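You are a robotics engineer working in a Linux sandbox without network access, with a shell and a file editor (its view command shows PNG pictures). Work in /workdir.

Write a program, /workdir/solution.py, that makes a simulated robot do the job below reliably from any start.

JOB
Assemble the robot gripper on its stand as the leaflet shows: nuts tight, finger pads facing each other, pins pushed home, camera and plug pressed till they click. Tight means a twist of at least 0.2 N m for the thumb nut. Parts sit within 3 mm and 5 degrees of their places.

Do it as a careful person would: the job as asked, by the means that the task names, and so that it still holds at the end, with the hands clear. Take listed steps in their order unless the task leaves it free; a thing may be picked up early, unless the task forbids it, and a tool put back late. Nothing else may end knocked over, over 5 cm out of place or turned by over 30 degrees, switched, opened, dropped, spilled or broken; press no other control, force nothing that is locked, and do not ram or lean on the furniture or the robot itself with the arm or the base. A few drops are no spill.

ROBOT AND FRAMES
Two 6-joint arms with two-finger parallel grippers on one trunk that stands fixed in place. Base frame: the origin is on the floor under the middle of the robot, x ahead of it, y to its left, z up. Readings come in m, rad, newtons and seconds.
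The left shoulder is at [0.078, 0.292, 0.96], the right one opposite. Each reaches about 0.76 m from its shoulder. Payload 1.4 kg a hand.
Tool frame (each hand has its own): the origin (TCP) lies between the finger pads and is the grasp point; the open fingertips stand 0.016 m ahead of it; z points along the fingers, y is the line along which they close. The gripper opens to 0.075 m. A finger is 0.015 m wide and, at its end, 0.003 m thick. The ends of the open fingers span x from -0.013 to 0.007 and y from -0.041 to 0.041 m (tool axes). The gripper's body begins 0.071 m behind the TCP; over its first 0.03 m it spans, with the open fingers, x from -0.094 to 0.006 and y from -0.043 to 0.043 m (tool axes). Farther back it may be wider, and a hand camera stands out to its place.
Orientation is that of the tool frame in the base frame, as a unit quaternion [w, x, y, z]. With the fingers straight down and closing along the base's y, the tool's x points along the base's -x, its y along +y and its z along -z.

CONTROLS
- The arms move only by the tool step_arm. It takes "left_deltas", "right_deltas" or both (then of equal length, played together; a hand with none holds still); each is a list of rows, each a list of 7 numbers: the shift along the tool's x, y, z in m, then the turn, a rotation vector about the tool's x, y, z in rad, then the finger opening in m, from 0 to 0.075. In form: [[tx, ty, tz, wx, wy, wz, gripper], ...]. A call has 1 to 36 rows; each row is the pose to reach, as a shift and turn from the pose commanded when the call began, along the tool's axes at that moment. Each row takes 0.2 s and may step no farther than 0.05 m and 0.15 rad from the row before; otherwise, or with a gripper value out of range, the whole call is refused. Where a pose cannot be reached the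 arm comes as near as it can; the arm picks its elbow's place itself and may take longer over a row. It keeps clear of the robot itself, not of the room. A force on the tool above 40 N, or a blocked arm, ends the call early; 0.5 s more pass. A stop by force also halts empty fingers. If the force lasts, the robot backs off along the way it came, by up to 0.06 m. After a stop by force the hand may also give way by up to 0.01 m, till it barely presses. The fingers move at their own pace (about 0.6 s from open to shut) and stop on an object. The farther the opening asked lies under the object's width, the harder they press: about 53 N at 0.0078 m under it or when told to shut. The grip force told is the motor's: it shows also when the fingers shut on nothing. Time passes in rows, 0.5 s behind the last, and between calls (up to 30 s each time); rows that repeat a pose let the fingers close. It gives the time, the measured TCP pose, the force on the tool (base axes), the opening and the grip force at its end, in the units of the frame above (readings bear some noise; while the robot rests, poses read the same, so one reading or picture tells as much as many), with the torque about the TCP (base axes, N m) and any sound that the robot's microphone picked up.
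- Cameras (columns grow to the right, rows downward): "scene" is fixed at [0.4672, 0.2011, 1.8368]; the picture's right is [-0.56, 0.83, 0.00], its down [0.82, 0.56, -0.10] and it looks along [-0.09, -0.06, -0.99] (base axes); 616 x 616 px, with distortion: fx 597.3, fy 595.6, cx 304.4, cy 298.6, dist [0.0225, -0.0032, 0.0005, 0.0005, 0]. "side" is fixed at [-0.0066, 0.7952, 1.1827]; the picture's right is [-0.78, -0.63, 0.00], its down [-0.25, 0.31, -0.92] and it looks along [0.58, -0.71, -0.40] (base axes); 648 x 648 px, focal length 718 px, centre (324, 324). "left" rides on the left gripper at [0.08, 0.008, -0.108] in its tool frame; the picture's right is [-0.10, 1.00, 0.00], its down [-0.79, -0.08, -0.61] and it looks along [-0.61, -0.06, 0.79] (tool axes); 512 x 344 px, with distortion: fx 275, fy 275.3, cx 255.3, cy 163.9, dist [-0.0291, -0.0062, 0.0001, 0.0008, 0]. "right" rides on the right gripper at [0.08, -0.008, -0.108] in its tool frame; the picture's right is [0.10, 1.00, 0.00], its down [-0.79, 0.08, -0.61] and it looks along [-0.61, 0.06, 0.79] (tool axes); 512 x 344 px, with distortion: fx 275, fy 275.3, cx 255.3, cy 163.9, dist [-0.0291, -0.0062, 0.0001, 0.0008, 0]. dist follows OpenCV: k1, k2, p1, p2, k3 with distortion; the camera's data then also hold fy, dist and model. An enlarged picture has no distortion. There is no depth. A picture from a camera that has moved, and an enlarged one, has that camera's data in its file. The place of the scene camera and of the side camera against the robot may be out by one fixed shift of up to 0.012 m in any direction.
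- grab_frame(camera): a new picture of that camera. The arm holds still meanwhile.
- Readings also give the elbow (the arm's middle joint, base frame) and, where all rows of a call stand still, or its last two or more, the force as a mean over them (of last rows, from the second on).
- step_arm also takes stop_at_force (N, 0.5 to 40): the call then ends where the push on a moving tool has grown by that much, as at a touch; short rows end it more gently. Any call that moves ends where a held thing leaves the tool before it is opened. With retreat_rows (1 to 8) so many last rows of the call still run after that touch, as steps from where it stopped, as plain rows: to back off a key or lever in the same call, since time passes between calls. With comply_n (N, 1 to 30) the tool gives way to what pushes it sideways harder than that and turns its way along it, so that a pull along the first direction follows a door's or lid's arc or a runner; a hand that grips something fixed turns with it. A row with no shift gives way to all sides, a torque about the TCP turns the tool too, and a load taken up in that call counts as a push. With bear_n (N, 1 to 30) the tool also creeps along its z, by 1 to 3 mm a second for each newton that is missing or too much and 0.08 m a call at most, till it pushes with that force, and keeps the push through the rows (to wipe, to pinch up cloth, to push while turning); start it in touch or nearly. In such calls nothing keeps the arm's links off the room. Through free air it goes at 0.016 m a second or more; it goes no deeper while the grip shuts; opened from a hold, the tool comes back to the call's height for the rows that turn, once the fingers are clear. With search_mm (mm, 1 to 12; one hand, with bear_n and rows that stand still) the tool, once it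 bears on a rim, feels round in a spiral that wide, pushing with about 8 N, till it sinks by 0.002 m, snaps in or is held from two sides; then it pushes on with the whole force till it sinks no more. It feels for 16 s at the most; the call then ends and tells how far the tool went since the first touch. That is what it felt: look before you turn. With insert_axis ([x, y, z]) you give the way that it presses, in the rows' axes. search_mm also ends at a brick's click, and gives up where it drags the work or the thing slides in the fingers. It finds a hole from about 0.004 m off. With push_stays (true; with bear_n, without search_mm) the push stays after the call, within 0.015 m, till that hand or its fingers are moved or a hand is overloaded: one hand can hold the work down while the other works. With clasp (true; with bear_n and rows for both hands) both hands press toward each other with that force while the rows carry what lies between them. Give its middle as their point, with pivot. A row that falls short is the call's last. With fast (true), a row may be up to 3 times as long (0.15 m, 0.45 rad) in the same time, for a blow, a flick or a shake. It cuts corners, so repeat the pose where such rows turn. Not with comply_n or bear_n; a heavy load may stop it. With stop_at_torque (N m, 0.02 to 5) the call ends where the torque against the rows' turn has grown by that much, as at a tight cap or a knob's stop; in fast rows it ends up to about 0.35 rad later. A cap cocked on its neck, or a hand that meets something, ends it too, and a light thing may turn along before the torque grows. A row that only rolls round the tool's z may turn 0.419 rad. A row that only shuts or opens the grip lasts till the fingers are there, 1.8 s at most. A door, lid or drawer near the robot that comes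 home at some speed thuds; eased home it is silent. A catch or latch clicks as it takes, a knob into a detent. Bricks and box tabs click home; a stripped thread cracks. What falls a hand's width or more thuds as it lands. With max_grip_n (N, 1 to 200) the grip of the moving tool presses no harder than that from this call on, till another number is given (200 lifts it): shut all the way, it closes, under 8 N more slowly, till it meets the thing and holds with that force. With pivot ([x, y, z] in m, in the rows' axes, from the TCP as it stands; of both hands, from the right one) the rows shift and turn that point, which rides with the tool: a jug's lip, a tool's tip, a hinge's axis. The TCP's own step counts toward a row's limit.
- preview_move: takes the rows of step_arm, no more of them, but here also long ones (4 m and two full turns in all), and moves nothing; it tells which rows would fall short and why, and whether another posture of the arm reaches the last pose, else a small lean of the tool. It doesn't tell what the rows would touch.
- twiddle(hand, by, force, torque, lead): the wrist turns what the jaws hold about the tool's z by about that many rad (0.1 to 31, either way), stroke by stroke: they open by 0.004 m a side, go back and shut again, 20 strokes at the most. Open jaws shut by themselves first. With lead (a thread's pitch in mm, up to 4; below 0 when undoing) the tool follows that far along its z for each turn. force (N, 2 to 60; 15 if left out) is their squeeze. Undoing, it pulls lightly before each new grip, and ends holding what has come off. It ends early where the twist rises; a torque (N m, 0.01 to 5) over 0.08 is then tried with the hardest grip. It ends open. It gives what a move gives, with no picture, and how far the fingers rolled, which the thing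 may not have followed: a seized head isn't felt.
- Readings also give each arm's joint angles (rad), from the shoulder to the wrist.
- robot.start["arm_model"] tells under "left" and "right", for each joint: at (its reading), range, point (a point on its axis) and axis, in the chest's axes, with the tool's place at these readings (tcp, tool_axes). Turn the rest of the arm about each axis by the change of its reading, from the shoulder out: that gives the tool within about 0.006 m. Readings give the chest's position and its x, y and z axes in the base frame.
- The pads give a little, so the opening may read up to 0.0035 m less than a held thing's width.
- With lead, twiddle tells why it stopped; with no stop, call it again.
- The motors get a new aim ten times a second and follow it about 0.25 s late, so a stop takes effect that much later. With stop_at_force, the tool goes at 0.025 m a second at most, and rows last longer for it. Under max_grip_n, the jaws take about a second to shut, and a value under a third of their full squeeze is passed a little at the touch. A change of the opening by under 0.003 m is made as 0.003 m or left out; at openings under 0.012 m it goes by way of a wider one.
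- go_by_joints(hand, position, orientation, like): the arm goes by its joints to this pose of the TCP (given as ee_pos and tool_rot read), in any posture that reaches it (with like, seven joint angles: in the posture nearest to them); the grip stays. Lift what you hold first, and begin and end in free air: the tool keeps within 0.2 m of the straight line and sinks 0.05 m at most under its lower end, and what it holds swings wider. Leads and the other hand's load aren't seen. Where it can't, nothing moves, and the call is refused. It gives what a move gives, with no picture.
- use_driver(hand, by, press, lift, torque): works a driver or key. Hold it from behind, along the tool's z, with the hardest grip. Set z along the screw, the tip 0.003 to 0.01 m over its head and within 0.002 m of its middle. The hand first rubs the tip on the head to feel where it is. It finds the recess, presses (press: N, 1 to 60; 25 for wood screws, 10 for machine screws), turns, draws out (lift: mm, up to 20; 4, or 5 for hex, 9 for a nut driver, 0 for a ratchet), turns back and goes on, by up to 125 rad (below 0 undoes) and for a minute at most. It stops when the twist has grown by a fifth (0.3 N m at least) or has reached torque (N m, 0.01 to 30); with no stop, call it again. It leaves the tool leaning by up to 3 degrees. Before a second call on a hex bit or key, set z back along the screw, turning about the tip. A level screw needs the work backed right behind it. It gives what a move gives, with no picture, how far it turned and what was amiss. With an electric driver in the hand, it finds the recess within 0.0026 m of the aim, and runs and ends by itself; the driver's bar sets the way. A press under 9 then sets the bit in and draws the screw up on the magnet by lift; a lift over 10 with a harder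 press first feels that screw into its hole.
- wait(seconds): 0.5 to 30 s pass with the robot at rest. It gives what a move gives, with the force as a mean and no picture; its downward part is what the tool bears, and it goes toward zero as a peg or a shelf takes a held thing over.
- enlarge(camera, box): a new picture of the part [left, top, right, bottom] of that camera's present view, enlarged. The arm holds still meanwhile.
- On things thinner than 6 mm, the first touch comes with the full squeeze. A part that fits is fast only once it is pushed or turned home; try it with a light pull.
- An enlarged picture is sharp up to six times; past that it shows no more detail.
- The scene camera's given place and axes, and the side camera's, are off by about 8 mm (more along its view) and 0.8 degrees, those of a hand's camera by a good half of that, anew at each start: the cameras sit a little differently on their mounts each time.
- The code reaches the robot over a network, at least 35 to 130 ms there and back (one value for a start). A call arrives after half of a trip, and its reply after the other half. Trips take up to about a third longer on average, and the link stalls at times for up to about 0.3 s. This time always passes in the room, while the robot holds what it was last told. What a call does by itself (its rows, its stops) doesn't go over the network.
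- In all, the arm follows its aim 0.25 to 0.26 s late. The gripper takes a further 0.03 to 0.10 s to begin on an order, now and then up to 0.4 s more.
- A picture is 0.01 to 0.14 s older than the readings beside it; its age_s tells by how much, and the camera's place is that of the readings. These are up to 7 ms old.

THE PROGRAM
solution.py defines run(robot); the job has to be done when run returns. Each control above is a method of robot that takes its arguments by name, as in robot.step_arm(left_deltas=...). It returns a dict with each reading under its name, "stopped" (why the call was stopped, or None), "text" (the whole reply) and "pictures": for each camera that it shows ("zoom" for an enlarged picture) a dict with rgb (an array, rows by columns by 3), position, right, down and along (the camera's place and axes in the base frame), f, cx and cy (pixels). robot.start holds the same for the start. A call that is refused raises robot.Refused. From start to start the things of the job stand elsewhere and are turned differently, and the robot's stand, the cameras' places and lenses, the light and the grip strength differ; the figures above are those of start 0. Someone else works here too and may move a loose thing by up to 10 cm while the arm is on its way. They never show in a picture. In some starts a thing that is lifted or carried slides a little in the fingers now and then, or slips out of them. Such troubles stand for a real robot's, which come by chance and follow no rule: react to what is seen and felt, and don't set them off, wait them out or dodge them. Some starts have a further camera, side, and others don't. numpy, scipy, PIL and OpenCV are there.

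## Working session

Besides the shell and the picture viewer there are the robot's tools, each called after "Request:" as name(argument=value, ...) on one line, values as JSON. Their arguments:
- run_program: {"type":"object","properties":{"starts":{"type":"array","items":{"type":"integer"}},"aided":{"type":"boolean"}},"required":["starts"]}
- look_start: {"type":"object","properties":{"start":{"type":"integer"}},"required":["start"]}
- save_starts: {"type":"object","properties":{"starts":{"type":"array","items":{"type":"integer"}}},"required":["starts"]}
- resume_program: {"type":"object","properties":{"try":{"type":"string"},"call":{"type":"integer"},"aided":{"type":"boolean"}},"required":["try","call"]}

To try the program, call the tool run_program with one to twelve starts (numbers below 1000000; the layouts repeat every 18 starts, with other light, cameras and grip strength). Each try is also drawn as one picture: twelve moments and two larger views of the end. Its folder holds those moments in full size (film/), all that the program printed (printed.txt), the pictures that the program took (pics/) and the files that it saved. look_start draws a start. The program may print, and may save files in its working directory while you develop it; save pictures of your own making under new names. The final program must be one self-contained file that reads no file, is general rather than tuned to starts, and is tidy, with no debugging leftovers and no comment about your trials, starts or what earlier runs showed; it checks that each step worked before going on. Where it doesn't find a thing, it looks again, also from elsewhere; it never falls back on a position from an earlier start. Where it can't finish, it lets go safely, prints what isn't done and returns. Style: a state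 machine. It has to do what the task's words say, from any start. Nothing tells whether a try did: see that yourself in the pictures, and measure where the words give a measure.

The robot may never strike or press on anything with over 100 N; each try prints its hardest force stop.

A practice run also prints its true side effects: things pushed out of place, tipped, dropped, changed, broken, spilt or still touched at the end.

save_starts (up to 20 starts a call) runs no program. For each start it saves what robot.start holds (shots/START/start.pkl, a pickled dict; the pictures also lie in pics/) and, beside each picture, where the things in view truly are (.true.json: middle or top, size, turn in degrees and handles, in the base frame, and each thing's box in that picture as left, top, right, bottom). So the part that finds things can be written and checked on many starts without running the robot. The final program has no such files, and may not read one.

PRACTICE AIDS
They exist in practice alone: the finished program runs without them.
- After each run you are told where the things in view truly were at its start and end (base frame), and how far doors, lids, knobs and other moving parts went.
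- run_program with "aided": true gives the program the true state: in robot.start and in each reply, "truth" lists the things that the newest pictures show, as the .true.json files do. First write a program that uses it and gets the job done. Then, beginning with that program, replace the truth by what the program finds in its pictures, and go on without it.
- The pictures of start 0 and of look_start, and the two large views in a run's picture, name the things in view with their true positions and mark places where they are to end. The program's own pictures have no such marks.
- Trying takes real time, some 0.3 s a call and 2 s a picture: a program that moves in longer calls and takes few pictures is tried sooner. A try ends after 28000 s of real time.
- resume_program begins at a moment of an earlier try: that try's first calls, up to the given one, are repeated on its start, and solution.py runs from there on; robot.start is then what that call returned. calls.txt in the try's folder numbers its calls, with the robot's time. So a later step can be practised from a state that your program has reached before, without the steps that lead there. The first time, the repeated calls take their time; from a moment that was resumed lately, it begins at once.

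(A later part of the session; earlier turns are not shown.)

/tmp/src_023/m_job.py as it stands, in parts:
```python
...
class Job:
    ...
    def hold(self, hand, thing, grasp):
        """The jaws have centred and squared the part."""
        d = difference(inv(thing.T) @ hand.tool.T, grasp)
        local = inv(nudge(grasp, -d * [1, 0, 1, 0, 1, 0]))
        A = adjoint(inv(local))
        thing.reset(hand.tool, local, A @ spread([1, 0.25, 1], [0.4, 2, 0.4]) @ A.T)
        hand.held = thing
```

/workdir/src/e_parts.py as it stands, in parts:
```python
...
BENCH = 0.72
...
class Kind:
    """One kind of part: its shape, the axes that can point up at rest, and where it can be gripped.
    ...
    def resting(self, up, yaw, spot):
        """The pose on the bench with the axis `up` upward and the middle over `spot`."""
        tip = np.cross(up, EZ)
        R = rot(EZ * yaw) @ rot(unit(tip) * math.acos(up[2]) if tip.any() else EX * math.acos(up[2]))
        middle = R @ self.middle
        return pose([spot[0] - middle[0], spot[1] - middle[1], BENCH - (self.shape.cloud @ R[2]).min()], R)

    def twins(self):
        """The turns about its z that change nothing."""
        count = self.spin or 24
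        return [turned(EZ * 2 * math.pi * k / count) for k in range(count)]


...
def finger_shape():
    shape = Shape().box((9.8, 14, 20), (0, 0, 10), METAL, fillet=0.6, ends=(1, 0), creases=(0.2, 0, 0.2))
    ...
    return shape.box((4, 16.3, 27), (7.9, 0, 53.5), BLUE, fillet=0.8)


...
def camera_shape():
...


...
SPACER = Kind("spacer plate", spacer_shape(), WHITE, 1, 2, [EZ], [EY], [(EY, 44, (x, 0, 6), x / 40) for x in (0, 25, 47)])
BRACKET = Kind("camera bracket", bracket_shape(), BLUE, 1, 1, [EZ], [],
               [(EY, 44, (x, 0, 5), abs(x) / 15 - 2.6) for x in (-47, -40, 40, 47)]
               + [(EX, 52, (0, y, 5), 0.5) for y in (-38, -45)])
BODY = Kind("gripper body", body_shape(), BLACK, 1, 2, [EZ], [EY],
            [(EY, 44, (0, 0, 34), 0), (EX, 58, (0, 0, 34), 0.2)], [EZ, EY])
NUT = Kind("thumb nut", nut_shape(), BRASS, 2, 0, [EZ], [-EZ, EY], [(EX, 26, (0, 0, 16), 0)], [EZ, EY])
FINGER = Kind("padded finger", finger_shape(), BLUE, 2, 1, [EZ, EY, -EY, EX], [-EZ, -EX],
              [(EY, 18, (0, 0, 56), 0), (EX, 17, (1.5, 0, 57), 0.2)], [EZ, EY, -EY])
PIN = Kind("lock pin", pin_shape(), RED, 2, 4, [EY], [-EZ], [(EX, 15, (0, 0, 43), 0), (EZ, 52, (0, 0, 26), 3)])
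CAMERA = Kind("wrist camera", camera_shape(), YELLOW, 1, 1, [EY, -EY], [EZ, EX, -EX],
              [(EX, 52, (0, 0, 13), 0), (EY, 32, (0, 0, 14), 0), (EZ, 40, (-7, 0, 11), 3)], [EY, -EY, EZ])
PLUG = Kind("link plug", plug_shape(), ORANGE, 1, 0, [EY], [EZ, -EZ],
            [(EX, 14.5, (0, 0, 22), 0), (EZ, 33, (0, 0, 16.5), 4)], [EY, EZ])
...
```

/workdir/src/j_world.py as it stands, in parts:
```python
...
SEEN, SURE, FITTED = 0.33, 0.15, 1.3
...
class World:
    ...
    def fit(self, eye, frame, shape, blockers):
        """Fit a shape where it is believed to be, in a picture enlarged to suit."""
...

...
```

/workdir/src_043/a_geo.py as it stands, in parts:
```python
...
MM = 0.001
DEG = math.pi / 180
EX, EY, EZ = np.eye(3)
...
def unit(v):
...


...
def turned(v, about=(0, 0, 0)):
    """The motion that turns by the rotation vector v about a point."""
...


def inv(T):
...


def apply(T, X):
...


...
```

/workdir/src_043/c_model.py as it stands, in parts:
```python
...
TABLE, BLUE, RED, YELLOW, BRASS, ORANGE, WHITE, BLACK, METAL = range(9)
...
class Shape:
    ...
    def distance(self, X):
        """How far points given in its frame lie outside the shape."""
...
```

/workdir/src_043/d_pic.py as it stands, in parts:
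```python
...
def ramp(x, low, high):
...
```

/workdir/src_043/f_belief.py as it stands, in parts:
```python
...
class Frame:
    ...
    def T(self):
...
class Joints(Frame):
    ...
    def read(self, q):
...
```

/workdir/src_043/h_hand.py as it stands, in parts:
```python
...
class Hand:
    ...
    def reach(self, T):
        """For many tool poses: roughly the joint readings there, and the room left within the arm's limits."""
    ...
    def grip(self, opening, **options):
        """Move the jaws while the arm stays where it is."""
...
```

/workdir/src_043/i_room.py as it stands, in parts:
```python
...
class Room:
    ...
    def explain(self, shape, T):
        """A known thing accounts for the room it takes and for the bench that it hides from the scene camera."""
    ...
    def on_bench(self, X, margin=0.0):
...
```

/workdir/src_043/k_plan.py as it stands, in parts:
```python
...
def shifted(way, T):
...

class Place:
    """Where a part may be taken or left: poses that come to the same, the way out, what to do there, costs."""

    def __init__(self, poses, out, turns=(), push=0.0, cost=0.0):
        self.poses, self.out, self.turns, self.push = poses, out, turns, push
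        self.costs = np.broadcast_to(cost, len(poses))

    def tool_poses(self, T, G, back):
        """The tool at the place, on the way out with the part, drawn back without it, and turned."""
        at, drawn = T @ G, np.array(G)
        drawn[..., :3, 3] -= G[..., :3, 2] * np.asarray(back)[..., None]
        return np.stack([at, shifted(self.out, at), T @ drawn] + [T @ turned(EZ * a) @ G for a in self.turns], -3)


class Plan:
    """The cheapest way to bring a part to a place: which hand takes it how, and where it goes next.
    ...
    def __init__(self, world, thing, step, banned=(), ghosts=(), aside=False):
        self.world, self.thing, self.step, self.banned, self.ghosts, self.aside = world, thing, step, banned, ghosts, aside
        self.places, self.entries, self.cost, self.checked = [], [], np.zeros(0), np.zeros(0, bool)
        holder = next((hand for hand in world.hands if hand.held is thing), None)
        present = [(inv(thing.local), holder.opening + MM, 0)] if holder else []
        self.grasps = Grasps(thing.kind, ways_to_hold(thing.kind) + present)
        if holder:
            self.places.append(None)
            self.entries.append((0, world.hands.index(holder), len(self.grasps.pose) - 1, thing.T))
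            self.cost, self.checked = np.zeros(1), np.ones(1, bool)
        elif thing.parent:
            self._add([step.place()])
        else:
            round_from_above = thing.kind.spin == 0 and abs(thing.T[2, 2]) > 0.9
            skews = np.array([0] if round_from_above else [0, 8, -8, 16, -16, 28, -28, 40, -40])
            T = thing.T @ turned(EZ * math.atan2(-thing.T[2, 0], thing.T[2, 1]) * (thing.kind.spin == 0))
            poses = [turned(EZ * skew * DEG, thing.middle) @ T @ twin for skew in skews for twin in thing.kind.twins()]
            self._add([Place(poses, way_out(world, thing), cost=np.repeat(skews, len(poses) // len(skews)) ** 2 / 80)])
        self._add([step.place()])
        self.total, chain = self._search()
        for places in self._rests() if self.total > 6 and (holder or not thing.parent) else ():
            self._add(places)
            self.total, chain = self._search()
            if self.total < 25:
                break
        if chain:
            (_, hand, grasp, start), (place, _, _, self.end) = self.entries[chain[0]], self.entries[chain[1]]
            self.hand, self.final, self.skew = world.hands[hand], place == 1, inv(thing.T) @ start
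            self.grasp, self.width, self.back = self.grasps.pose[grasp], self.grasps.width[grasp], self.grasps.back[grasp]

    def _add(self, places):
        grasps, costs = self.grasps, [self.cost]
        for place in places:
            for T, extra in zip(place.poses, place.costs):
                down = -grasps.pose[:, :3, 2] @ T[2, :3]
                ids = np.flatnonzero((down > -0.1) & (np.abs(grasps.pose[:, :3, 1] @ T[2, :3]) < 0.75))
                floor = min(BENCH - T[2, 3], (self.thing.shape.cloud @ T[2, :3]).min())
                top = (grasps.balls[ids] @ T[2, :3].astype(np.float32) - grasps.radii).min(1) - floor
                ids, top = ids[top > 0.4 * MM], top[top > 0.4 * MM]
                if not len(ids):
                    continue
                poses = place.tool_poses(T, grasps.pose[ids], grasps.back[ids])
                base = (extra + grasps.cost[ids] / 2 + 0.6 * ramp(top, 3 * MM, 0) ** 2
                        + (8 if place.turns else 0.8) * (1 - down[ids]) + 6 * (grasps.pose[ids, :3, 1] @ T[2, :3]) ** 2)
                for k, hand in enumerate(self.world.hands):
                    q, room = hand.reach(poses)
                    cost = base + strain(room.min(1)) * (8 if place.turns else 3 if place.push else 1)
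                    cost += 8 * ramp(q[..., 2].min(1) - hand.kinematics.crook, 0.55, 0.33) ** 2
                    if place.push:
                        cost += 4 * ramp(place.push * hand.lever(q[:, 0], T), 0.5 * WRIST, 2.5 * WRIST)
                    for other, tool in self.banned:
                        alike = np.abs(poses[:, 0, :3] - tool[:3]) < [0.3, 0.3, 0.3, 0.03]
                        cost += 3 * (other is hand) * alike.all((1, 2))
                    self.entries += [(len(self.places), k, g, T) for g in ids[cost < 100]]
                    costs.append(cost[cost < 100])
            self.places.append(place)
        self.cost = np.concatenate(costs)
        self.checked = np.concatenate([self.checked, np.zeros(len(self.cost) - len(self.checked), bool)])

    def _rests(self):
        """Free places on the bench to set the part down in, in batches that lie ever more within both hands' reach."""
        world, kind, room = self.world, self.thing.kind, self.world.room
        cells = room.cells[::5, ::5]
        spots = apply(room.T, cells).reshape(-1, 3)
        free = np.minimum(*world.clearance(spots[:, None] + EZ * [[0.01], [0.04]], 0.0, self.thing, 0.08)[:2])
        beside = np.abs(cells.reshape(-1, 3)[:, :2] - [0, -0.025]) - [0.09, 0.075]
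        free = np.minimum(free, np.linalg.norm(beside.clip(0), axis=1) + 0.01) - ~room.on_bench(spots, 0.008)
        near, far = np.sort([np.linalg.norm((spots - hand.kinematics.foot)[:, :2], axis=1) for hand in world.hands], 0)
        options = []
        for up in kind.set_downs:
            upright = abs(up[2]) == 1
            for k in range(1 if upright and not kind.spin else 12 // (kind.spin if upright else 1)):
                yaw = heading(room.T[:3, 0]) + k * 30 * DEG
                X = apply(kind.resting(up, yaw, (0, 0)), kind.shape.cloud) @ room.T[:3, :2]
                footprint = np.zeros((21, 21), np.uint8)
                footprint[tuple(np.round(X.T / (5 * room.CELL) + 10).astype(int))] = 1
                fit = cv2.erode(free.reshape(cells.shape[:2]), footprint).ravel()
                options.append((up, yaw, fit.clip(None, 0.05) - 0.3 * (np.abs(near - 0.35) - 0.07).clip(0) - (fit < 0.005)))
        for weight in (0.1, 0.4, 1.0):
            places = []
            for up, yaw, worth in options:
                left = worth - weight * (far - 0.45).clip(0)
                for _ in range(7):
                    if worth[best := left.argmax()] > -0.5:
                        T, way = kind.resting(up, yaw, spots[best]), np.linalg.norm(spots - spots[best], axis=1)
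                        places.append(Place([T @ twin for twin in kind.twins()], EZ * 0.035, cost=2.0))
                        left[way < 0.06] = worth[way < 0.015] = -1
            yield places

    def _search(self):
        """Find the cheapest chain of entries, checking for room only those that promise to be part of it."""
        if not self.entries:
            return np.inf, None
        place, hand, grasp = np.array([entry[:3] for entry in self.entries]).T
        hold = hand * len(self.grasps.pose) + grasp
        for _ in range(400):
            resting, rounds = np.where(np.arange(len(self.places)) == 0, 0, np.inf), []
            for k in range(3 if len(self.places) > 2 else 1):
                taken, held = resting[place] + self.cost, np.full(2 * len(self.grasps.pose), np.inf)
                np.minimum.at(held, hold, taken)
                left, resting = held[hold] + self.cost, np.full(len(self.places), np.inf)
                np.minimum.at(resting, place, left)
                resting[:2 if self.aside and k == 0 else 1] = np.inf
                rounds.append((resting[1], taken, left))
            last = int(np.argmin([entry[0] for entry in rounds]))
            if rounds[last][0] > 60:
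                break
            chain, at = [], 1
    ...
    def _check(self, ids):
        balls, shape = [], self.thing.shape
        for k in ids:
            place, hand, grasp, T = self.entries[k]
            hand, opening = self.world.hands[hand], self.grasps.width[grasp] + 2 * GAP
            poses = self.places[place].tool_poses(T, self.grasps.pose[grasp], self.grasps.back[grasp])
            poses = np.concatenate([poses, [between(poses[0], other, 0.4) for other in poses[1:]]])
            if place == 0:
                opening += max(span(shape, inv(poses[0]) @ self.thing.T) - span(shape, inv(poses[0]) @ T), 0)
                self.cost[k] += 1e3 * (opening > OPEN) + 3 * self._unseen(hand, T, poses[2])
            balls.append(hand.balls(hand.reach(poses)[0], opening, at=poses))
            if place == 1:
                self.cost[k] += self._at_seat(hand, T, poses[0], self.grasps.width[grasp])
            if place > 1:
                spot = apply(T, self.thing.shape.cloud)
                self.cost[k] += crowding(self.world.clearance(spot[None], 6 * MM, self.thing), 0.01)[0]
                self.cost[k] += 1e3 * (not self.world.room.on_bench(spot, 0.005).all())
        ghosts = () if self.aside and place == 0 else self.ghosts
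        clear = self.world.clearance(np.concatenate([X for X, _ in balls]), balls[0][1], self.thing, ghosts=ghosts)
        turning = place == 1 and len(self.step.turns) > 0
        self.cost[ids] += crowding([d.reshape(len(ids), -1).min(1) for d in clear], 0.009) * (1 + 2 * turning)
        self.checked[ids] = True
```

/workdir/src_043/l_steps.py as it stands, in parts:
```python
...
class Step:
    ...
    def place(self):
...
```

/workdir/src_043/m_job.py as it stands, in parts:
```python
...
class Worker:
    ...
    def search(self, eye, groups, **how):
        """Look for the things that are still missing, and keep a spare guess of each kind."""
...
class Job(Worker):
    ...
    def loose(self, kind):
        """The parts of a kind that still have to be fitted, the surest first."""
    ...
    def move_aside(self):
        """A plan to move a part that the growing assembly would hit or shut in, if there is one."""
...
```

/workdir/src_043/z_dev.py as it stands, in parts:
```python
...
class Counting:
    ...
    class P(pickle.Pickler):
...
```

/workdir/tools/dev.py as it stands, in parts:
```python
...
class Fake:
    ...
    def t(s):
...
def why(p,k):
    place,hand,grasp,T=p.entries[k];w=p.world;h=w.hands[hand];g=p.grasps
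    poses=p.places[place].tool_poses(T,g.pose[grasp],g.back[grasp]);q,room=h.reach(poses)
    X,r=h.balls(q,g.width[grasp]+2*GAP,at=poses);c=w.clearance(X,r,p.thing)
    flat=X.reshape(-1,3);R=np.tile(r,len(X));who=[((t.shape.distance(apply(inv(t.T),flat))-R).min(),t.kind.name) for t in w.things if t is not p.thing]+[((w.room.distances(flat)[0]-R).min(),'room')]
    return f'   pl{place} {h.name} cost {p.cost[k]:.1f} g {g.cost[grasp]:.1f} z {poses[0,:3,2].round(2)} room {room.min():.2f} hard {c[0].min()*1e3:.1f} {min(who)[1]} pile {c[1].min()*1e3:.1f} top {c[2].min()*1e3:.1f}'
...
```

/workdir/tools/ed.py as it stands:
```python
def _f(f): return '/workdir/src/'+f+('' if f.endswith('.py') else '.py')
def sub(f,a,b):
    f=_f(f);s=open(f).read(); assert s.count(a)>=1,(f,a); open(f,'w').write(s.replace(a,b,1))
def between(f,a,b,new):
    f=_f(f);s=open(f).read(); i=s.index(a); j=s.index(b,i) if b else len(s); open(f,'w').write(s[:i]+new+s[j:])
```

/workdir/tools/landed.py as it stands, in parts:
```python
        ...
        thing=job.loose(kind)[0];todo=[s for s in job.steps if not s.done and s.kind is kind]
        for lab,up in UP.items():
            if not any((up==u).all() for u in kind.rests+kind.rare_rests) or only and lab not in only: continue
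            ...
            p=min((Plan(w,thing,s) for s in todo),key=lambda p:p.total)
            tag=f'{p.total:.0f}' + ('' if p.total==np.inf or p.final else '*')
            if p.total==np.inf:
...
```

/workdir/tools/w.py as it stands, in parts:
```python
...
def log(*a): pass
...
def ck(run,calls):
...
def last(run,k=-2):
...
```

View /workdir/v/a.png

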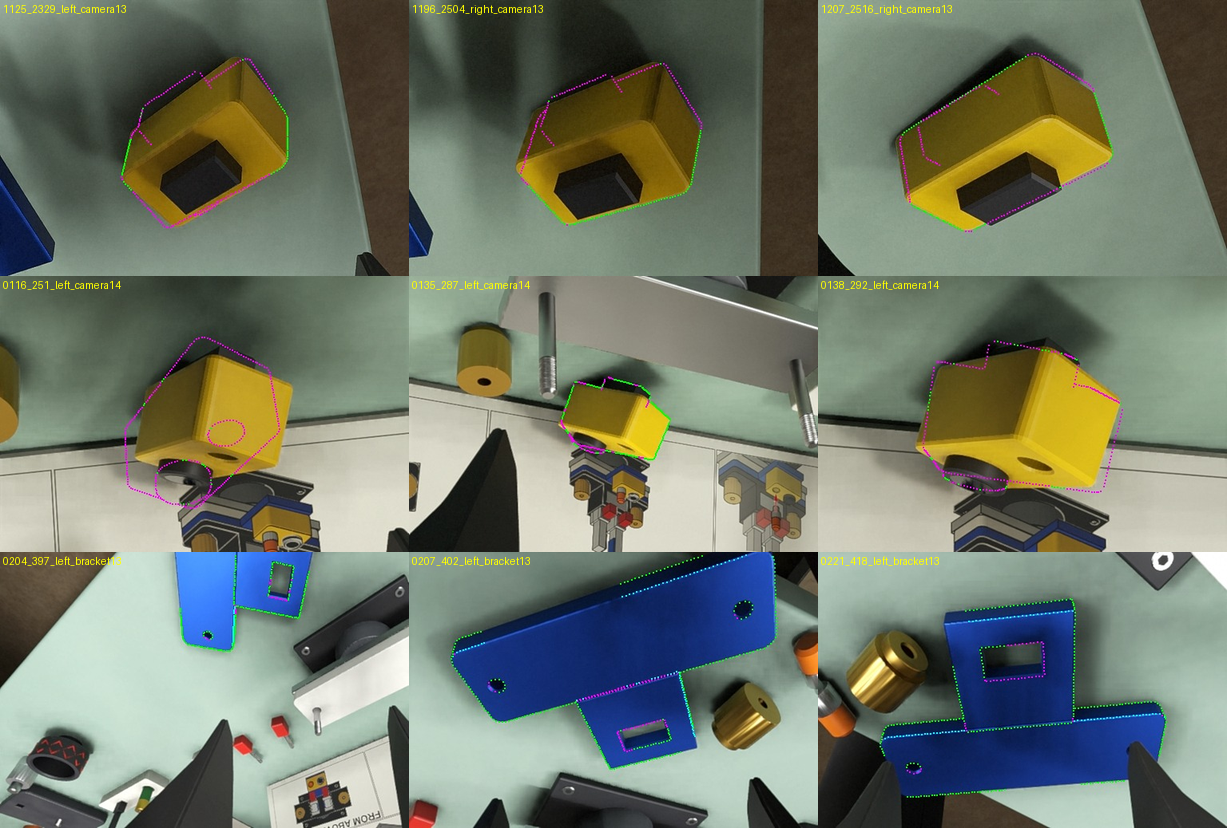

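```bash
cd /workdir; export OMP_NUM_THREADS=1; W=190 tools/lg.sh 47_144 2218 9000 'PLAN|MISHAP|cand .* [a-z]|examine|STOP|STATE (rec|take|carry|bring|fin)' | head -50; cat src/i_room.py
```

```text
1360|2222 MISHAP the thumb nut has left the hand 
1360|2222 STATE recover
1367|2231 STATE find
1394|2266 cand right nut 0.37 [0.411 -0.137]
1399|2274 examine thumb nut 0.71 sur 0 0.71 [0. 0.1 -0. -0. 0. -0.]
1404|2281 STATE find
1431|2329 cand left finger 0.94 [0.593 0.304] | finger 0.37 [0.431 0.152]
1436|2336 examine padded finger 0.17 sur 2 0.18 [9.2 4.4 3.1 -7.2 -6.9 7.]
1441|2343 examine padded finger 0.11 sur 4 0.33 [9.4 -16.4 0.8 -14.6 -9.1 8.1]
1483|2425 cand left finger 0.37 [0.492 0.355]
1487|2431 examine padded finger 0.17 sur 2 0.17 [1.3 -2.5 -10. -0.3 -0.9 -60.3]
1490|2434 examine padded finger 0.52 sur 2 0.52 [-0. 0.1 -0. 0.2 -0. -1.1]
1493|2437 examine padded finger 0.51 sur 4 0.53 [0.5 0.4 0.4 0. 0.1 -0.3]
1524|2481 PLAN thumb nut left 5.9 True take [-0.194 -0.462 -0.865] leave [0.612 -0.613 -0.5] [0.462 0.162 0.791]
1524|2481 STATE take
1532|2498 examine thumb nut 0.62 sur 1 0.65 [0. -0.4 -0. -0.1 0.1 -0.]
1543|2507 STATE carry
1544|2508 examine thumb nut 0.76 sur 0 0.73 [-0. -0.5 0.1 -0.1 0.1 -0.]
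1544|2508 STATE bring
1546|2517 examine thumb nut 0.07 sur 0 0.31 [0.2 0.2 -1.6 -0.8 0.9 -0.]
1548|2530 examine thumb nut 0.73 sur 10 0.71 [-0.1 -0. -0. 0.2 -0.2 0.]
1554|2536 examine thumb nut 0.80 sur 0 0.80 [-0.1 -0.1 0. -0.1 -0.1 134.6]
1562|2564 PLAN thumb nut left 5.8 True take [-0.253 -0.44 -0.861] leave [0.612 -0.613 -0.5] [0.462 0.162 0.791]
1562|2564 STATE take
1567|2572 examine thumb nut 0.70 sur 3 0.70 [-0.1 -0. 0. -0. -0.1 134.3]
1581|2584 STATE carry
1582|2584 examine thumb nut 0.70 sur 0 0.69 [-0. -0.2 -0. 0.4 0. -0.]
1582|2585 STATE bring
1584|2594 examine thumb nut 0.35 sur 0 0.35 [0.2 0.2 -0. -0.2 0.2 0.]
1589|2599 examine thumb nut 0.29 sur 0 0.29 [0.1 0.1 -0.1 -0.3 0.3 0.]
1682|2857 mv l 10 [1.7 10. 3.6 46.9 -1.4 27.6 0.] {'stop_at_torque': np.float64(0.3)} F [0.6, 0.3, -0.1] o 24.8 52.7 STOP stopped in row 7 (left hand): the torque grew by the amount asked; t
1691|2875 mv l 10 [2.1 10. 3.5 46.6 -1.1 28.1 0.] {'stop_at_torque': np.float64(0.3)} F [-4.4, 3.2, 5.1] o 24.8 53.0 STOP stopped in row 5 (left hand): the torque grew by the amount asked; t
1718|2912 examine thumb nut 0.43 sur 0 0.42 [-0.3 -0.1 -0.5 0.3 -0.5 0.7]
1725|2921 PLAN thumb nut right 2.9 True take [0.348 -0.54 -0.766] leave [0.167 0.62 -0.766] [0.462 0.048 0.792]
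1725|2921 STATE take
1729|2925 examine thumb nut 0.33 sur 6 0.47 [1.2 -2.2 29.2 179.2 -11.5 0.6]
1739|2940 examine thumb nut 0.50 sur 0 0.49 [-0.1 0. 0.1 0.1 0. 104.6]
1746|2948 PLAN thumb nut right 2.9 True take [0.205 -0.609 -0.766] leave [0.167 0.62 -0.766] [0.462 0.048 0.792]
1746|2948 STATE take
1750|2952 examine thumb nut 0.33 sur 2 0.47 [-7.1 0.4 26.3 95. -152.6 -0.2]
1761|2975 examine thumb nut 0.18 sur 5 0.25 [-0.6 0.8 26.2 -179.8 -8.1 -0.2]
1770|2988 examine thumb nut 0.46 sur 0 0.45 [0. 0. 0. 0.1 -0.1 7.6]
1777|2996 PLAN thumb nut right 2.9 True take [0.605 -0.217 -0.766] leave [0.167 0.62 -0.766] [0.462 0.048 0.792]
1777|2996 STATE take
1781|2999 examine thumb nut 0.42 sur 3 0.48 [0.4 -0.3 27.4 179.1 -16.4 0.3]
1792|3007 mv r 5 [-28.1 0.1 -28.7 0.2 -0.4 -0.1 0.] F [-2.8, 3.3, 3.4] o 25.9 52.9 STOP stopped in row 5 (right hand): the force on the tool passed its limit at 40 N (the readings are from a
1793|3007 MISHAP stopped in row 5 (right hand): the force on the tool passed its limit at 40 N (the readings are from after the stop); the commanded pose is now the measured one 
1793|3007 STATE recover
1795|3009 STATE carry
1796|3010 examine thumb nut 0.27 sur 1 0.27 [-0.1 1.3 -0.6 2.8 0. 0.]


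# ---------------------------------------------------------------- the room

class Room:
    """The bench and whatever stands on or round it that is not a known thing.

    Its frame lies on the bench top under the stand, with y toward the back. The leaflet leans back, and so do wide
    patches beside it that no camera has seen as bare bench. Whatever else hides the bench from the scene camera is a
    pile of voxels, from which each later view carves those that it looks through. Only dark piles count as tall,
    and none reaches far out over its foot.
    """

    CELL, VOXEL, LEAN, LEAFLET = 2 * MM, 8 * MM, 14 * DEG, 0.42
    LOW, SIZE = np.array([-0.72, -0.32, 0]), np.array([1.44, 0.68, 0.208])

    def __init__(self, stand, picture, camera):
        self.cells = self._grid(self.CELL, [1, 1, 0])[:, :, 0]
        self.voxels = self._grid(self.VOXEL, [1, 1, 1])
        self.T = stand
        self.T = stand @ turned(EZ * self._skew(picture, camera))
        self.eye = apply(inv(self.T), camera[:3, 3])
        self.floor = np.zeros(self.cells.shape[:2], bool)
        self.air = np.zeros(self.voxels.shape[:3], bool)
        self.see(picture, camera)
        self.top, self.shaded = self.floor.copy(), np.zeros_like(self.floor)
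        self.leaflet = self._leaflet()
        self.in_view = picture.inside(picture.pixels(apply(inv(camera) @ self.T, self.cells)), 2)
        bench = self._big(ndimage.binary_opening(self.floor, iterations=3), 2000)
        ranges = [self.cells[:, 0, 0][bench.sum(1) > 20], self.cells[0, :, 1][bench.sum(0) > 20]]
        self.low, self.high = np.array([(ticks.min(), ticks.max()) for ticks in ranges]).T
        self.maps = None

    def _grid(self, step, axes):
        ticks = [low + (np.arange(round(size / step)) + 0.5) * step if used else [0]
                 for low, size, used in zip(self.LOW, self.SIZE, axes)]
        return np.stack(np.meshgrid(*ticks, indexing="ij"), -1).astype(np.float32)

    @staticmethod
    def _light(picture, share):
        return picture.rgb.max(2) > share * picture.table[2]

    def _width(self, X, picture, camera, mask=None):
        """For points in the room's frame: how wide (m) the bare bench, or a mask, shows round each."""
        if mask is None:
            mask = cv2.medianBlur(picture.maps(1)[TABLE, BORDER:-BORDER, BORDER:-BORDER], 3) > 0.5
        width = cv2.distanceTransform(mask.astype(np.uint8), cv2.DIST_L2, 3).clip(0, 99)
        C = apply(inv(camera) @ self.T, X)
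        uv = picture.pixels(C)
        at = np.round(uv).clip(0, picture.size - 1).astype(int)
        return width[at[..., 1], at[..., 0]] * C[..., 2].clip(0) / picture.f * picture.inside(uv)

    @staticmethod
    def _big(mask, area):
        labels = ndimage.label(mask)[0]
        return (np.bincount(labels.ravel()) > area)[labels] & mask

    def _skew(self, picture, camera):
        """The direction of the bench's long edges."""
        bench = self._big(self._width(self.cells, picture, camera) > 0, 2000)
        rim = self.cells[bench & ~ndimage.binary_erosion(bench, iterations=2)]
        rim = rim[picture.inside(picture.pixels(apply(inv(camera) @ self.T, rim)), 8) & (rim[:, 1] < -0.08)]
        turns = np.arange(-12, 12.1, 0.25) * DEG
        counts = [np.histogram(rim @ rot(EZ * turn)[:, 1], np.arange(-0.5, 0, 4 * MM))[0].max() for turn in turns]
        return turns[np.argmax(counts)] if max(counts) > 100 else 0.0

    def see(self, picture, camera):
        self.floor |= self._width(self.cells, picture, camera) > 0
        self.air[~self.air] = self._width(self.voxels[~self.air], picture, camera) > 0.75 * self.VOXEL
        high = ~self.air & (self.voxels[..., 2] > 0.065)
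        self.air[high] = self._width(self.voxels[high], picture, camera, self._light(picture, 0.7)) > 0.75 * self.VOXEL
        self.maps = None

    def explain(self, shape, T):
        """A known thing accounts for the room it takes and for the bench that it hides from the scene camera."""
        T = inv(self.T) @ T
        near = np.linalg.norm(self.cells - T[:3, 3], axis=-1) < 0.2
        self.shaded[near] |= hidden(self.cells[near], self.eye, moved(shape.solids, T), None, 7 * MM)
        near = np.linalg.norm(self.voxels - T[:3, 3], axis=-1) < 0.15
        self.air[near] |= shape.distance(apply(inv(T), self.voxels[near])) < 12 * MM
        X = apply(T, shape.cloud)[:, :2]
        self.low, self.high = np.minimum(self.low, X.min(0) - 0.01), np.maximum(self.high, X.max(0) + 0.01)
        self.maps = None

    def _leaflet(self):
        """The cells that the leaflet behind the stand covers: its foot fills a gap of its width in the bare bench."""
        size, (u, v) = self.top.shape[::-1], self.cells[..., :2].transpose(2, 0, 1)
        behind, half, best = (np.abs(u) < 0.16) & (v > 0.06) & (v < 0.2), round(self.LEAFLET / 2 / self.CELL), (-np.inf,)
        for turn in range(-4, 5):
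            A = cv2.getRotationMatrix2D(tuple(np.argwhere(behind).mean(0)[::-1]), turn, 1)
            top = cv2.warpAffine(self.top.astype(np.float32), A, size)
            foot, around = (cv2.boxFilter(top, -1, (15 + rim, 2 * half + 1 + rim), normalize=False) for rim in (0, 10))
            scores = np.where(behind, around - 2.3 * foot, -np.inf)
            if scores.max() > best[0]:
                best = scores.max(), A, np.unravel_index(scores.argmax(), scores.shape)
        (_, A, (a, b)), cover = best, np.zeros(self.top.shape, np.uint8)
        cover[a - half:a + half + 1, b - 7:] = 1
        return cv2.warpAffine(cover, A, size, flags=cv2.WARP_INVERSE_MAP) > 0

    def _build(self):
        v = self.cells[..., 1]
        within = ((self.cells[..., :2] > self.low + 6 * MM) & (self.cells[..., :2] < self.high - 6 * MM)).all(-1)
        taken = (~ndimage.binary_opening(self.floor, iterations=2) | ~within) & (v > 0.05) & ~self.leaflet
        boards = self.leaflet | (cv2.morphologyEx(taken.astype(np.uint8), cv2.MORPH_OPEN, np.ones((101, 45))) > 0)
        to_boards = (ndimage.distance_transform_edt(~boards) - ndimage.distance_transform_edt(boards)) * self.CELL
        piles = ~np.where(self.in_view, self.top, self.floor) & ~self.shaded & within & (v < v[self.leaflet].min() - 8 * MM)
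        piles = self._big(ndimage.binary_opening(piles), 20)
        piles = ndimage.binary_dilation(piles, iterations=2)
        X = self.voxels[~self.air]
        shadows = self.eye + (X - self.eye) * self.eye[2] / (self.eye[2] - X[:, 2:])
        solid = ~self.air
        solid[~self.air] = ndimage.map_coordinates(piles, (shadows - self.LOW)[:, :2].T / self.CELL - 0.5, order=0)
        solid &= (ndimage.distance_transform_edt(~solid[..., :3].any(2)) * self.VOXEL < 0.05)[..., None]
        solid = np.pad(self._big(solid, 3), ((0, 0), (0, 0), (0, 6)))
        self.maps = to_boards, ndimage.distance_transform_edt(~solid) * self.VOXEL

    def seen_bare(self, X):
        at = (apply(inv(self.T), X) - self.LOW)[:, :2].T / self.CELL - 0.5
        return ndimage.map_coordinates(self.floor, at, order=0)

    def on_bench(self, X, margin=0.0):
        X = apply(inv(self.T), X)[..., :2]
        return ((X > self.low + margin) & (X < self.high - margin)).all(-1)

    def distances(self, X):
        """How far points are from the shelf, the wall, the leaflets and the unseen rest of the bench; and from piles."""
        if self.maps is None:
            self._build()
        low, high, (to_boards, to_piles) = self.low, self.high, self.maps
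        u, v, h = (X := apply(inv(self.T), X)).T
        ends = np.maximum(np.minimum(u - low[0], np.maximum(high[0] - u, h - 0.24)) + 0.018, low[1] - 0.03 - v)
        at = np.stack([u - self.LOW[0], v - h * math.tan(self.LEAN) - self.LOW[1]]) / self.CELL - 0.5
        boards = np.maximum(ndimage.map_coordinates(to_boards, at, order=0, mode="nearest"), h - 0.31)
        piles = ndimage.map_coordinates(to_piles, (X - self.LOW).T / self.VOXEL - 0.5, order=1, cval=0.2)
        return np.minimum(np.minimum(ends, high[1] + 0.01 - v), boards), piles - 2 * MM
```

```bash
cd /workdir; export OMP_NUM_THREADS=1; cat > /tmp/a.py <<'E'
exec(open('/workdir/tools/w.py').read())
from scipy.spatial import ConvexHull
from scipy.optimize import minimize
rng=np.random.default_rng(0)
for kind in (SPACER,BRACKET,BODY,NUT,FINGER,PIN,CAMERA,PLUG):
    C=kind.shape.cloud;P=rng.uniform(C.min(0),C.max(0),(60000,3));com=P[kind.shape.distance(P)<0].mean(0)
    H=C[ConvexHull(C).vertices]-com
    U=rng.standard_normal((1500,3));U/=np.linalg.norm(U,axis=1)[:,None]
    for s in np.r_[np.full(150,0.03),np.geomspace(0.03,0.001,150)]:
        p=H[(U@H.T).argmin(1)];g=-p-(-p*U).sum(1)[:,None]*U
        U-=s*g/(np.linalg.norm(g,axis=1)[:,None]+1e-9);U/=np.linalg.norm(U,axis=1)[:,None]
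    if kind.spin==0: U=np.c_[0*U[:,0],np.hypot(U[:,0],U[:,1]),U[:,2]]
    if kind.spin==4: U=np.c_[np.sort(np.abs(U[:,:2]),1),U[:,2]]
    if kind.spin==2: U[:,:2]=np.abs(U[:,:2])
    out=[]
    while len(U):
        m=U@U[0]>np.cos(0.06);u=unit(U[m].mean(0));out.append((m.sum()/15,u));U=U[~m]
    print(kind.name,'com',(com*1e3).round(1))
    for s,u in sorted(out,key=lambda e:-e[0]):
        if s>1: print(f'   {s:.0f}% up {u.round(2)} h {-(H@u).min()*1e3:.1f}  nearest known {np.degrees(np.arccos(min(1,max(r@u for r in kind.rests+kind.rare_rests)))):.0f}')
E
python3 /tmp/a.py
```

```text
spacer plate com [ 0.3 -0.1  6. ]
   36% up [0. 0. 1.] h 6.0  nearest known 0
   35% up [ 0.  0. -1.] h 6.1  nearest known 90
   16% up [ 0.  1. -0.] h 21.9  nearest known 0
   2% up [ 1.  0. -0.] h 70.3  nearest known 90
camera bracket com [  0.2 -15.2   5. ]
   45% up [-0. -0.  1.] h 5.0  nearest known 0
   45% up [-0. -0. -1.] h 5.0  nearest known 180
   4% up [ 0. -1.  0.] h 37.2  nearest known 90
   2% up [ 0.79  0.61 -0.  ] h 57.0  nearest known 90
   2% up [-0.79  0.61 -0.  ] h 56.7  nearest known 90
   1% up [0. 1. 0.] h 60.5  nearest known 90
gripper body com [ 0.   0.1 24.6]
   59% up [ 0.  1. -0.] h 22.1  nearest known 0
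   20% up [0. 0. 1.] h 24.6  nearest known 0
   14% up [ 0.8   0.   -0.59] h 46.4  nearest known 90
   5% up [ 0.  0. -1.] h 41.4  nearest known 90
thumb nut com [ 0.  -0.  13.9]
   74% up [ 0.  1. -0.] h 12.9  nearest known 0
   15% up [ 0.  0. -1.] h 12.1  nearest known 0
   11% up [0. 0. 1.] h 13.9  nearest known 0
padded finger com [ 0.7 -0.  39. ]
   19% up [ 1. -0. -0.] h 7.6  nearest known 0
   18% up [-0.99 -0.    0.12] h 9.0  nearest known 7
   13% up [-0. -1. -0.] h 9.1  nearest known 0
   12% up [-0.27  0.96 -0.  ] h 9.1  nearest known 16
   9% up [-0.49 -0.87 -0.  ] h 9.6  nearest known 30
   8% up [-0.  1. -0.] h 9.1  nearest known 0
   6% up [ 0.34  0.94 -0.  ] h 9.5  nearest known 20
   6% up [ 0.81 -0.58  0.  ] h 9.2  nearest known 36
   2% up [ 0. -0. -1.] h 29.4  nearest known 0
lock pin com [ 0.   0.  38.2]
   73% up [ 0.  1. -0.] h 7.5  nearest known 0
   8% up [ 0.71  0.71 -0.  ] h 9.3  nearest known 45
   7% up [ 0.  0. -1.] h 13.8  nearest known 0
   6% up [ 0.39  0.92 -0.  ] h 8.3  nearest known 23
   2% up [ 0.32  0.95 -0.  ] h 8.3  nearest known 18
   2% up [ 0.12  0.99 -0.  ] h 7.9  nearest known 7
   2% up [ 0.23  0.97 -0.  ] h 8.1  nearest known 13
wrist camera com [-0.4 -0.  12.4]
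   20% up [-0.  1. -0.] h 16.0  nearest known 0
   20% up [-0.17  0.   -0.98] h 18.0  nearest known 80
   19% up [ 0. -1. -0.] h 16.1  nearest known 0
   7% up [ 1. -0.  0.] h 25.7  nearest known 0
   7% up [-1.  0. -0.] h 26.4  nearest known 0
   7% up [0.   0.71 0.71] h 20.1  nearest known 45
   6% up [-0.  0.  1.] h 21.4  nearest known 0
   6% up [ 0.   -0.71  0.71] h 20.1  nearest known 45
   3% up [-0.54 -0.    0.84] h 24.7  nearest known 33
   3% up [ 0.54 -0.    0.84] h 24.3  nearest known 33
   2% up [-0.    0.62 -0.78] h 20.6  nearest known 52
   1% up [-0.   -0.61 -0.79] h 20.6  nearest known 53
link plug com [-0.  -0.  18.3]
   94% up [ 0.  1. -0.] h 7.4  nearest known 0
   5% up [ 0.  0. -1.] h 14.6  nearest known 0
   1% up [0. 0. 1.] h 18.3  nearest known 0
```

```bash
cd /workdir; export OMP_NUM_THREADS=1; cp -r src src_047; cat > /tmp/e.py <<'E'
exec(open('/workdir/tools/ed.py').read())
sub('e_parts','''FINGER = Kind("padded finger", finger_shape(), BLUE, 2, 1, [EZ, EY, -EY, EX], [-EZ, -EX],
              [(EY, 18, (0, 0, 56), 0), (EX, 17, (1.5, 0, 57), 0.2)], [EZ, EY, -EY])''',
'''ON_PAD = unit([-1, 0, 0.12])
FINGER = Kind("padded finger", finger_shape(), BLUE, 2, 1, [EZ, EY, -EY, EX], [-EZ, ON_PAD],
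              [(EY, 18, (0, 0, 56), 0), (EX, 17, (1.5, 0, 57), 0.2)], [EZ, EY, -EY, EX, ON_PAD])''')
sub('e_parts','''CAMERA = Kind("wrist camera", camera_shape(), YELLOW, 1, 1, [EY, -EY], [EZ, EX, -EX],
''','''ASLANT = [unit(up) for up in ((-0.17, 0, -1), (0, 1, 1), (0, -1, 1), (0.64, 0, 1), (-0.64, 0, 1))]
CAMERA = Kind("wrist camera", camera_shape(), YELLOW, 1, 1, [EY, -EY], [EZ, EX, -EX, *ASLANT],
''')
sub('k_plan','''class Place:
    """Where a part may be taken or left: poses that come to the same, the way out, what to do there, costs."""

    def __init__(self, poses, out, turns=(), push=0.0, cost=0.0):
        self.poses, self.out, self.turns, self.push = poses, out, turns, push
        self.costs = np.broadcast_to(cost, len(poses))
''','''def on_edge(kind, T):
    """Poses, tipped about a closing axis, from which a part that is let go settles into its rest T."""
    X = apply(T, kind.shape.cloud)
    foot, poses = X[X[:, 2] < BENCH + MM] - apply(T, kind.middle), []
    for way in [sign * grip[0] for grip in kind.grips for sign in (1, -1)]:
        if (foot @ np.cross(T[:3, :3] @ way, EZ)).max() > -0.55 * foot[0, 2]:
            U = T @ turned(way * 14 * DEG, kind.middle)
            poses.append(shifted(EZ * (BENCH - apply(U, kind.shape.cloud)[:, 2].min()), U))
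    return poses


class Place:
    """Where a part may be taken or left: poses that come to the same, the way out, what to do there, costs.

    It can also be left in one of the `tipped` poses, but does not stay so.
    """

    def __init__(self, poses, out, turns=(), push=0.0, cost=0.0, tipped=()):
        self.poses, self.steady, self.out, self.turns, self.push = [*poses, *tipped], len(poses), out, turns, push
        self.costs = np.append(np.broadcast_to(cost, len(poses)), [5.0] * len(tipped))
''')
sub('k_plan','''self.entries.append((0, world.hands.index(holder), len(self.grasps.pose) - 1, thing.T))''','''self.entries.append((0, world.hands.index(holder), len(self.grasps.pose) - 1, thing.T, True))''')
sub('k_plan','''(_, hand, grasp, start), (place, _, _, self.end) = self.entries[chain[0]], self.entries[chain[1]]''','''(_, hand, grasp, start, _), (place, _, _, self.end, _) = self.entries[chain[0]], self.entries[chain[1]]''')
sub('k_plan','''            for T, extra in zip(place.poses, place.costs):
''','''            for n, (T, extra) in enumerate(zip(place.poses, place.costs)):
''')
sub('k_plan','''self.entries += [(len(self.places), k, g, T) for g in ids[cost < 100]]''','''self.entries += [(len(self.places), k, g, T, n < place.steady) for g in ids[cost < 100]]''')
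sub('k_plan','''        for weight in (0.1, 0.4, 1.0):
''','''        for weight, tipping in ((0.1, False), (0.4, False), (1.0, False), (0.3, True)):
''')
sub('k_plan','''                        places.append(Place([T @ twin for twin in kind.twins()], EZ * 0.035, cost=2.0))
''','''                        poses = [T @ twin for twin in kind.twins()]
                        tipped = [U for T in poses if tipping for U in on_edge(kind, T)]
                        places.append(Place(poses, EZ * 0.035, cost=2.0, tipped=tipped))
''')
sub('k_plan','''        hold = hand * len(self.grasps.pose) + grasp
''','''        hold, steady = hand * len(self.grasps.pose) + grasp, np.array([entry[4] for entry in self.entries])
''')
sub('k_plan','''                taken, held = resting[place] + self.cost, np.full(2 * len(self.grasps.pose), np.inf)
''','''                taken, held = np.where(steady, resting[place] + self.cost, np.inf), np.full(hold.max() + 1, np.inf)
''')
sub('k_plan','''            place, hand, grasp, T = self.entries[k]
''','''            place, hand, grasp, T, _ = self.entries[k]
''')
sub('k_plan','''        """Free places on the bench to set the part down in, in batches that lie ever more within both hands' reach."""''',
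'''        """Free places on the bench to set the part down in, in batches that lie ever more within both hands' reach.

        In the last batch the part may be set down tipped, which lets the hand turn it farther.
        """''')
E
python3 /tmp/e.py; sed -i 's/place,hand,grasp,T=p.entries\[k\]/place,hand,grasp,T=p.entries[k][:4]/' tools/dev.py; sed -i 's/for lab,up in UP.items():/for lab,up in [(next((l for l,u in UP.items() if u@up>0.999),str(up.round(1))),up) for up in kind.rests+kind.rare_rests]:/' tools/landed.py; sed -i "s/tag=f'{p.total:.0f}'/tag=f'{p.total:.0f}\/{time.time()-t0:.0f}s'/" tools/landed.py; time timeout 570 python3 tools/landed.py NUT,FINGER 6
```

```text
NUT +z 6/4s 2/5s 2/4s 3/3s 2/3s 50/10s*
NUT -z 15/14s* 13/9s* 13/4s* 14/9s* 13/11s* 20/12s*
NUT +y 9/2s* 9/3s* 10/3s* 7/1s 8/3s 14/2s*
FINGER +z 1/0s 1/0s 2/1s 0/0s 0/0s 2/5s
FINGER +y 7/1s* 2/0s 6/1s* 6/3s 3/1s 5/1s
FINGER -y 11/1s* 6/1s* 10/1s* 2/1s 7/2s* 3/1s
FINGER +x 11/1s* 11/1s* 12/1s* 7/2s* 2/1s 3/1s
FINGER -z 32/9s* 11/4s* 10/3s* 10/5s* 10/5s* 10/5s*
FINGER [-1.   0.   0.1] 13/2s* inf/3s(way) 2/0s 1/1s 5/1s* 2/1s
real	3m4.514s
user	3m1.793s
sys	0m2.195s
```

```bash
cd /workdir; export OMP_NUM_THREADS=1; time timeout 575 python3 tools/landed.py CAMERA,PLUG,PIN,BRACKET 6 2
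```

```text
CAMERA +y 6/1s* 10/2s* 8/1s* 10/2s* 8/1s* 15/2s*
CAMERA -y 6/1s* 6/1s 4/0s 4/0s 6/1s* 5/0s
CAMERA +z 6/5s* 5/2s* 5/1s* 6/1s 6/1s* 5/1s*
CAMERA +x 19/5s* 5/1s* 14/1s* 6/2s* 11/2s* 19/3s*
CAMERA -x 6/1s* 14/2s* 7/1s* 24/6s* 11/2s* 6/1s*
CAMERA [-0.2  0.  -1. ] 14/4s* 13/3s* 12/3s* inf/6s[117 [-0.11 -0.01]] 14/5s* 12/3s*
CAMERA [0.  0.7 0.7] 5/1s* 5/1s* 6/1s* 5/1s* 6/1s* 9/2s*
CAMERA [ 0.  -0.7  0.7] 2/0s 4/0s 5/0s 4/1s 4/1s 3/0s
CAMERA [0.5 0.  0.8] 5/1s 5/1s* 6/1s* 6/2s* 6/1s* 5/2s*
CAMERA [-0.5  0.   0.8] 4/1s 8/2s 4/0s 6/1s inf/4s[111 [0.04 0.08]] 7/3s*
PLUG +y 10/6s* 10/3s* 10/3s* 8/3s 5/0s 9/3s*
PLUG +z 1/6s 1/3s 9/18s 1/5s 1/5s 2/2s
PLUG -z 13/10s* 13/10s* 13/14s* 13/11s* 13/12s* 13/10s*
PIN +y 8/1s* 3/0s 3/1s 4/1s 8/1s* inf/2s[111 [-0.05  0.08]]
PIN -z 11/2s* 11/4s* 11/4s* 15/5s* 12/2s* 12/2s*
BRACKET +z 2/0s 2/0s 2/0s 2/0s 2/0s 7/1s*
real	4m32.452s
user	4m28.936s
sys	0m2.847s
```

```bash
cd /workdir; export OMP_NUM_THREADS=1; cat > /tmp/a.py <<'E'
exec(open('/workdir/tools/w.py').read())
import re
for d in sorted(glob.glob('/workdir/runs/043_start*')):
    job,w=last('43_'+d.split('start')[1],0)
    out=[]
    for l in open(d+'/log.txt'):
        m=re.search(r'PLAN (\w+ \w+) (\w+) \S+ False .*\[([^\]]*)\]\s*$',l)
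        if m:
            X=apply(inv(w.room.T),np.array(m[3].split(),float));out.append(f"{m[1].split()[1]} {(X[1]-w.room.low[1])*100:.0f}")
    print(d[-3:],'edge',round(w.room.low[1],3),out,'|',sorted(round((apply(inv(w.room.T),t.middle)[1]-w.room.low[1])*100) for t in w.things if t.trust>SURE and t.kind.grips))
E
python3 /tmp/a.py
```

```text
110 edge -0.181 ['camera 5', 'camera 4', 'plug 2', 'plug 2'] | [4, 6, 6, 8, 11, 11, 15, 19, 21, 25]
111 edge -0.183 ['finger 9', 'camera 4'] | [6, 8, 9, 12, 13, 16, 18, 21, 24, 26, 36]
113 edge -0.183 ['nut 2', 'pin 5', 'camera 5', 'bracket 9', 'camera 4', 'plug 2'] | [6, 9, 10, 11, 12, 13, 14, 24, 24, 25, 26]
114 edge -0.181 ['finger 2', 'body 11', 'camera 4', 'camera 10', 'camera 5', 'camera 10', 'plug 2'] | [5, 9, 10, 12, 18, 18, 19, 22, 24, 26]
116 edge -0.183 ['camera 5', 'finger 8', 'camera 10', 'plug 3'] | [6, 8, 8, 15, 16, 19, 24, 26, 26, 26, 33]
117 edge -0.189 ['plate 3', 'nut 2', 'finger 28', 'camera 3', 'camera 15', 'plug 7'] | [7, 8, 9, 12, 16, 16, 19, 20, 23, 24]
118 edge -0.185 ['pin 7', 'camera 12', 'camera 5'] | [4, 6, 6, 10, 14, 20, 25, 25, 26, 31]
119 edge -0.187 ['finger 3', 'finger 3', 'camera 5', 'camera 4', 'plug 1'] | [5, 5, 9, 14, 16, 21, 21, 25, 26, 28, 31]
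123 edge -0.181 ['nut 2', 'finger 8', 'pin 13', 'camera 11', 'camera 4', 'plug 11'] | [7, 9, 9, 10, 12, 17, 23, 26, 31]
125 edge -0.191 ['plate 3', 'nut 29', 'pin 28', 'nut 3', 'camera 4', 'camera 4', 'plug 12'] | [4, 5, 6, 9, 9, 14, 16, 16, 19, 25, 27]
128 edge -0.181 ['camera 5', 'camera 4', 'plug 2', 'plug 2'] | [4, 6, 6, 8, 11, 11, 15, 19, 21, 25]
134 edge -0.185 ['camera 5', 'finger 3', 'pin 10', 'camera 11', 'plug 3'] | [6, 8, 8, 15, 16, 19, 26, 26, 26, 33]
```

```bash
cd /workdir; export OMP_NUM_THREADS=1; cat > tools/replan.py <<'E'
# replan.py: redo the non-final plans of run 043
exec(open('/workdir/tools/w.py').read())
import re
for d in sorted(glob.glob('/workdir/runs/043_start*')):
    if d.endswith(('128','134')): continue
    run='43_'+d.split('start')[1];out=[];c=None
    for l in open(d+'/log.txt'):
        if 'STATE choose' in l: c=int(l[1:].split('|')[0])
        m=re.search(r'PLAN (\w+ \w+) (\w+) (\S+) False .*\[([^\]]*)\]\s*$',l)
        if m:
            job=ck(run,c);w=job.world;[w.room.explain(t.shape,t.T) for t in w.things if t.trust>SURE]
            todo=[s for s in job.steps if not s.done]
            p=min((Plan(w,t,s,job.banned) for t in job.loose(todo[0].kind) for s in todo if s.kind is t.kind),key=lambda p:p.total)
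            if p.final: p=job.move_aside() or p
            e=lambda X:(apply(inv(w.room.T),X)[1]-w.room.low[1])*100
            out.append(f"{m[1].split()[1]} {e(np.array(m[4].split(),float)):.0f}>{'F' if p.final else round(e(p.end[:3,3]))} ({m[3]}>{p.total:.1f})")
    print(run,', '.join(out),flush=True)
E
cat > /tmp/e.py <<'E'
exec(open('/workdir/tools/ed.py').read())
sub('k_plan','''        free = np.minimum(free, np.linalg.norm(beside.clip(0), axis=1) + 0.01) - ~room.on_bench(spots, 0.008)
''','''        free = np.minimum(free, np.linalg.norm(beside.clip(0), axis=1) + 0.01) - ~room.on_bench(spots, 0.008)
        inland = cells[..., 1].ravel() - room.low[1]
''')
sub('k_plan','''                options.append((up, yaw, fit.clip(None, 0.05) - 0.3 * (np.abs(near - 0.35) - 0.07).clip(0) - (fit < 0.005)))
''','''                brink = ramp(inland + X[:, 1].min() - X[:, 1].mean(), 0.06, 0.0)
                worth = fit.clip(None, 0.05) - 0.3 * (np.abs(near - 0.35) - 0.07).clip(0) - 0.03 * brink - (fit < 0.005)
                options.append((up, yaw, worth, 2 + 1.5 * brink ** 2))
''')
sub('k_plan','for up, yaw, worth in options:','for up, yaw, worth, costs in options:')
sub('k_plan','places.append(Place(poses, EZ * 0.035, cost=2.0, tipped=tipped))','places.append(Place(poses, EZ * 0.035, cost=costs[best], tipped=tipped))')
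sub('k_plan','''np.append(np.broadcast_to(cost, len(poses)), [5.0] * len(tipped))''','''np.append(np.broadcast_to(cost, len(poses)), [np.max(cost) + 3] * len(tipped))''')
E
python3 /tmp/e.py; time timeout 575 python3 tools/replan.py
```

```text
43_110 camera 5>F (18.8>1.8), camera 4>15 (6.6>10.0), plug 2>7 (23.4>23.4), plug 2>7 (13.1>13.1)
43_111 finger 9>8 (16.4>16.5), camera 4>4 (6.3>8.0)
43_113 nut 2>14 (6.5>6.9), pin 5>19 (9.2>9.2), camera 5>F (14.5>1.6), bracket 9>7 (8.1>8.5), camera 4>9 (6.3>10.1), plug 2>7 (13.2>13.3)
43_114 finger 2>9 (4.6>4.6), body 11>11 (6.9>6.9), camera 4>10 (10.1>10.1), camera 10>9 (6.0>6.0), camera 5>9 (10.0>10.0), camera 11>9 (6.0>6.0), plug 2>8 (15.0>14.9)
43_116 camera 5>10 (11.3>16.3), finger 8>13 (6.4>6.3), camera 10>9 (6.2>6.2), plug 3>14 (9.2>9.2)
43_117 plate 3>3 (8.0>10.2), nut 2>28 (20.8>19.8), finger 29>15 (4.1>4.1), camera 4>4 (13.9>15.5), camera 15>15 (5.6>5.6), plug 8>7 (10.5>10.5)
43_118 pin 7>11 (11.6>11.6), camera 12>16 (13.7>13.8), camera 5>9 (6.1>6.2)
43_119 finger 3>13 (15.9>15.9), finger 3>13 (15.9>15.9), camera 5>10 (15.8>18.0), camera 4>9 (6.4>10.4), plug 1>9 (17.0>17.0)
43_123 nut 2>13 (6.5>6.5), finger 8>7 (4.2>4.2), pin 13>11 (7.9>7.9), camera 11>10 (13.7>13.8), camera 4>9 (6.1>6.2), plug 11>8 (9.3>9.3)
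43_125 plate 3>4 (8.0>9.4), nut 29>29 (18.2>17.7), pin 29>29 (7.8>7.8), nut 3>14 (15.2>16.6), camera 4>19 (9.8>9.8), camera 4>14 (5.7>6.1), plug 12>7 (10.1>10.2)
real	4m42.553s
user	4m41.650s
sys	0m0.732s
```

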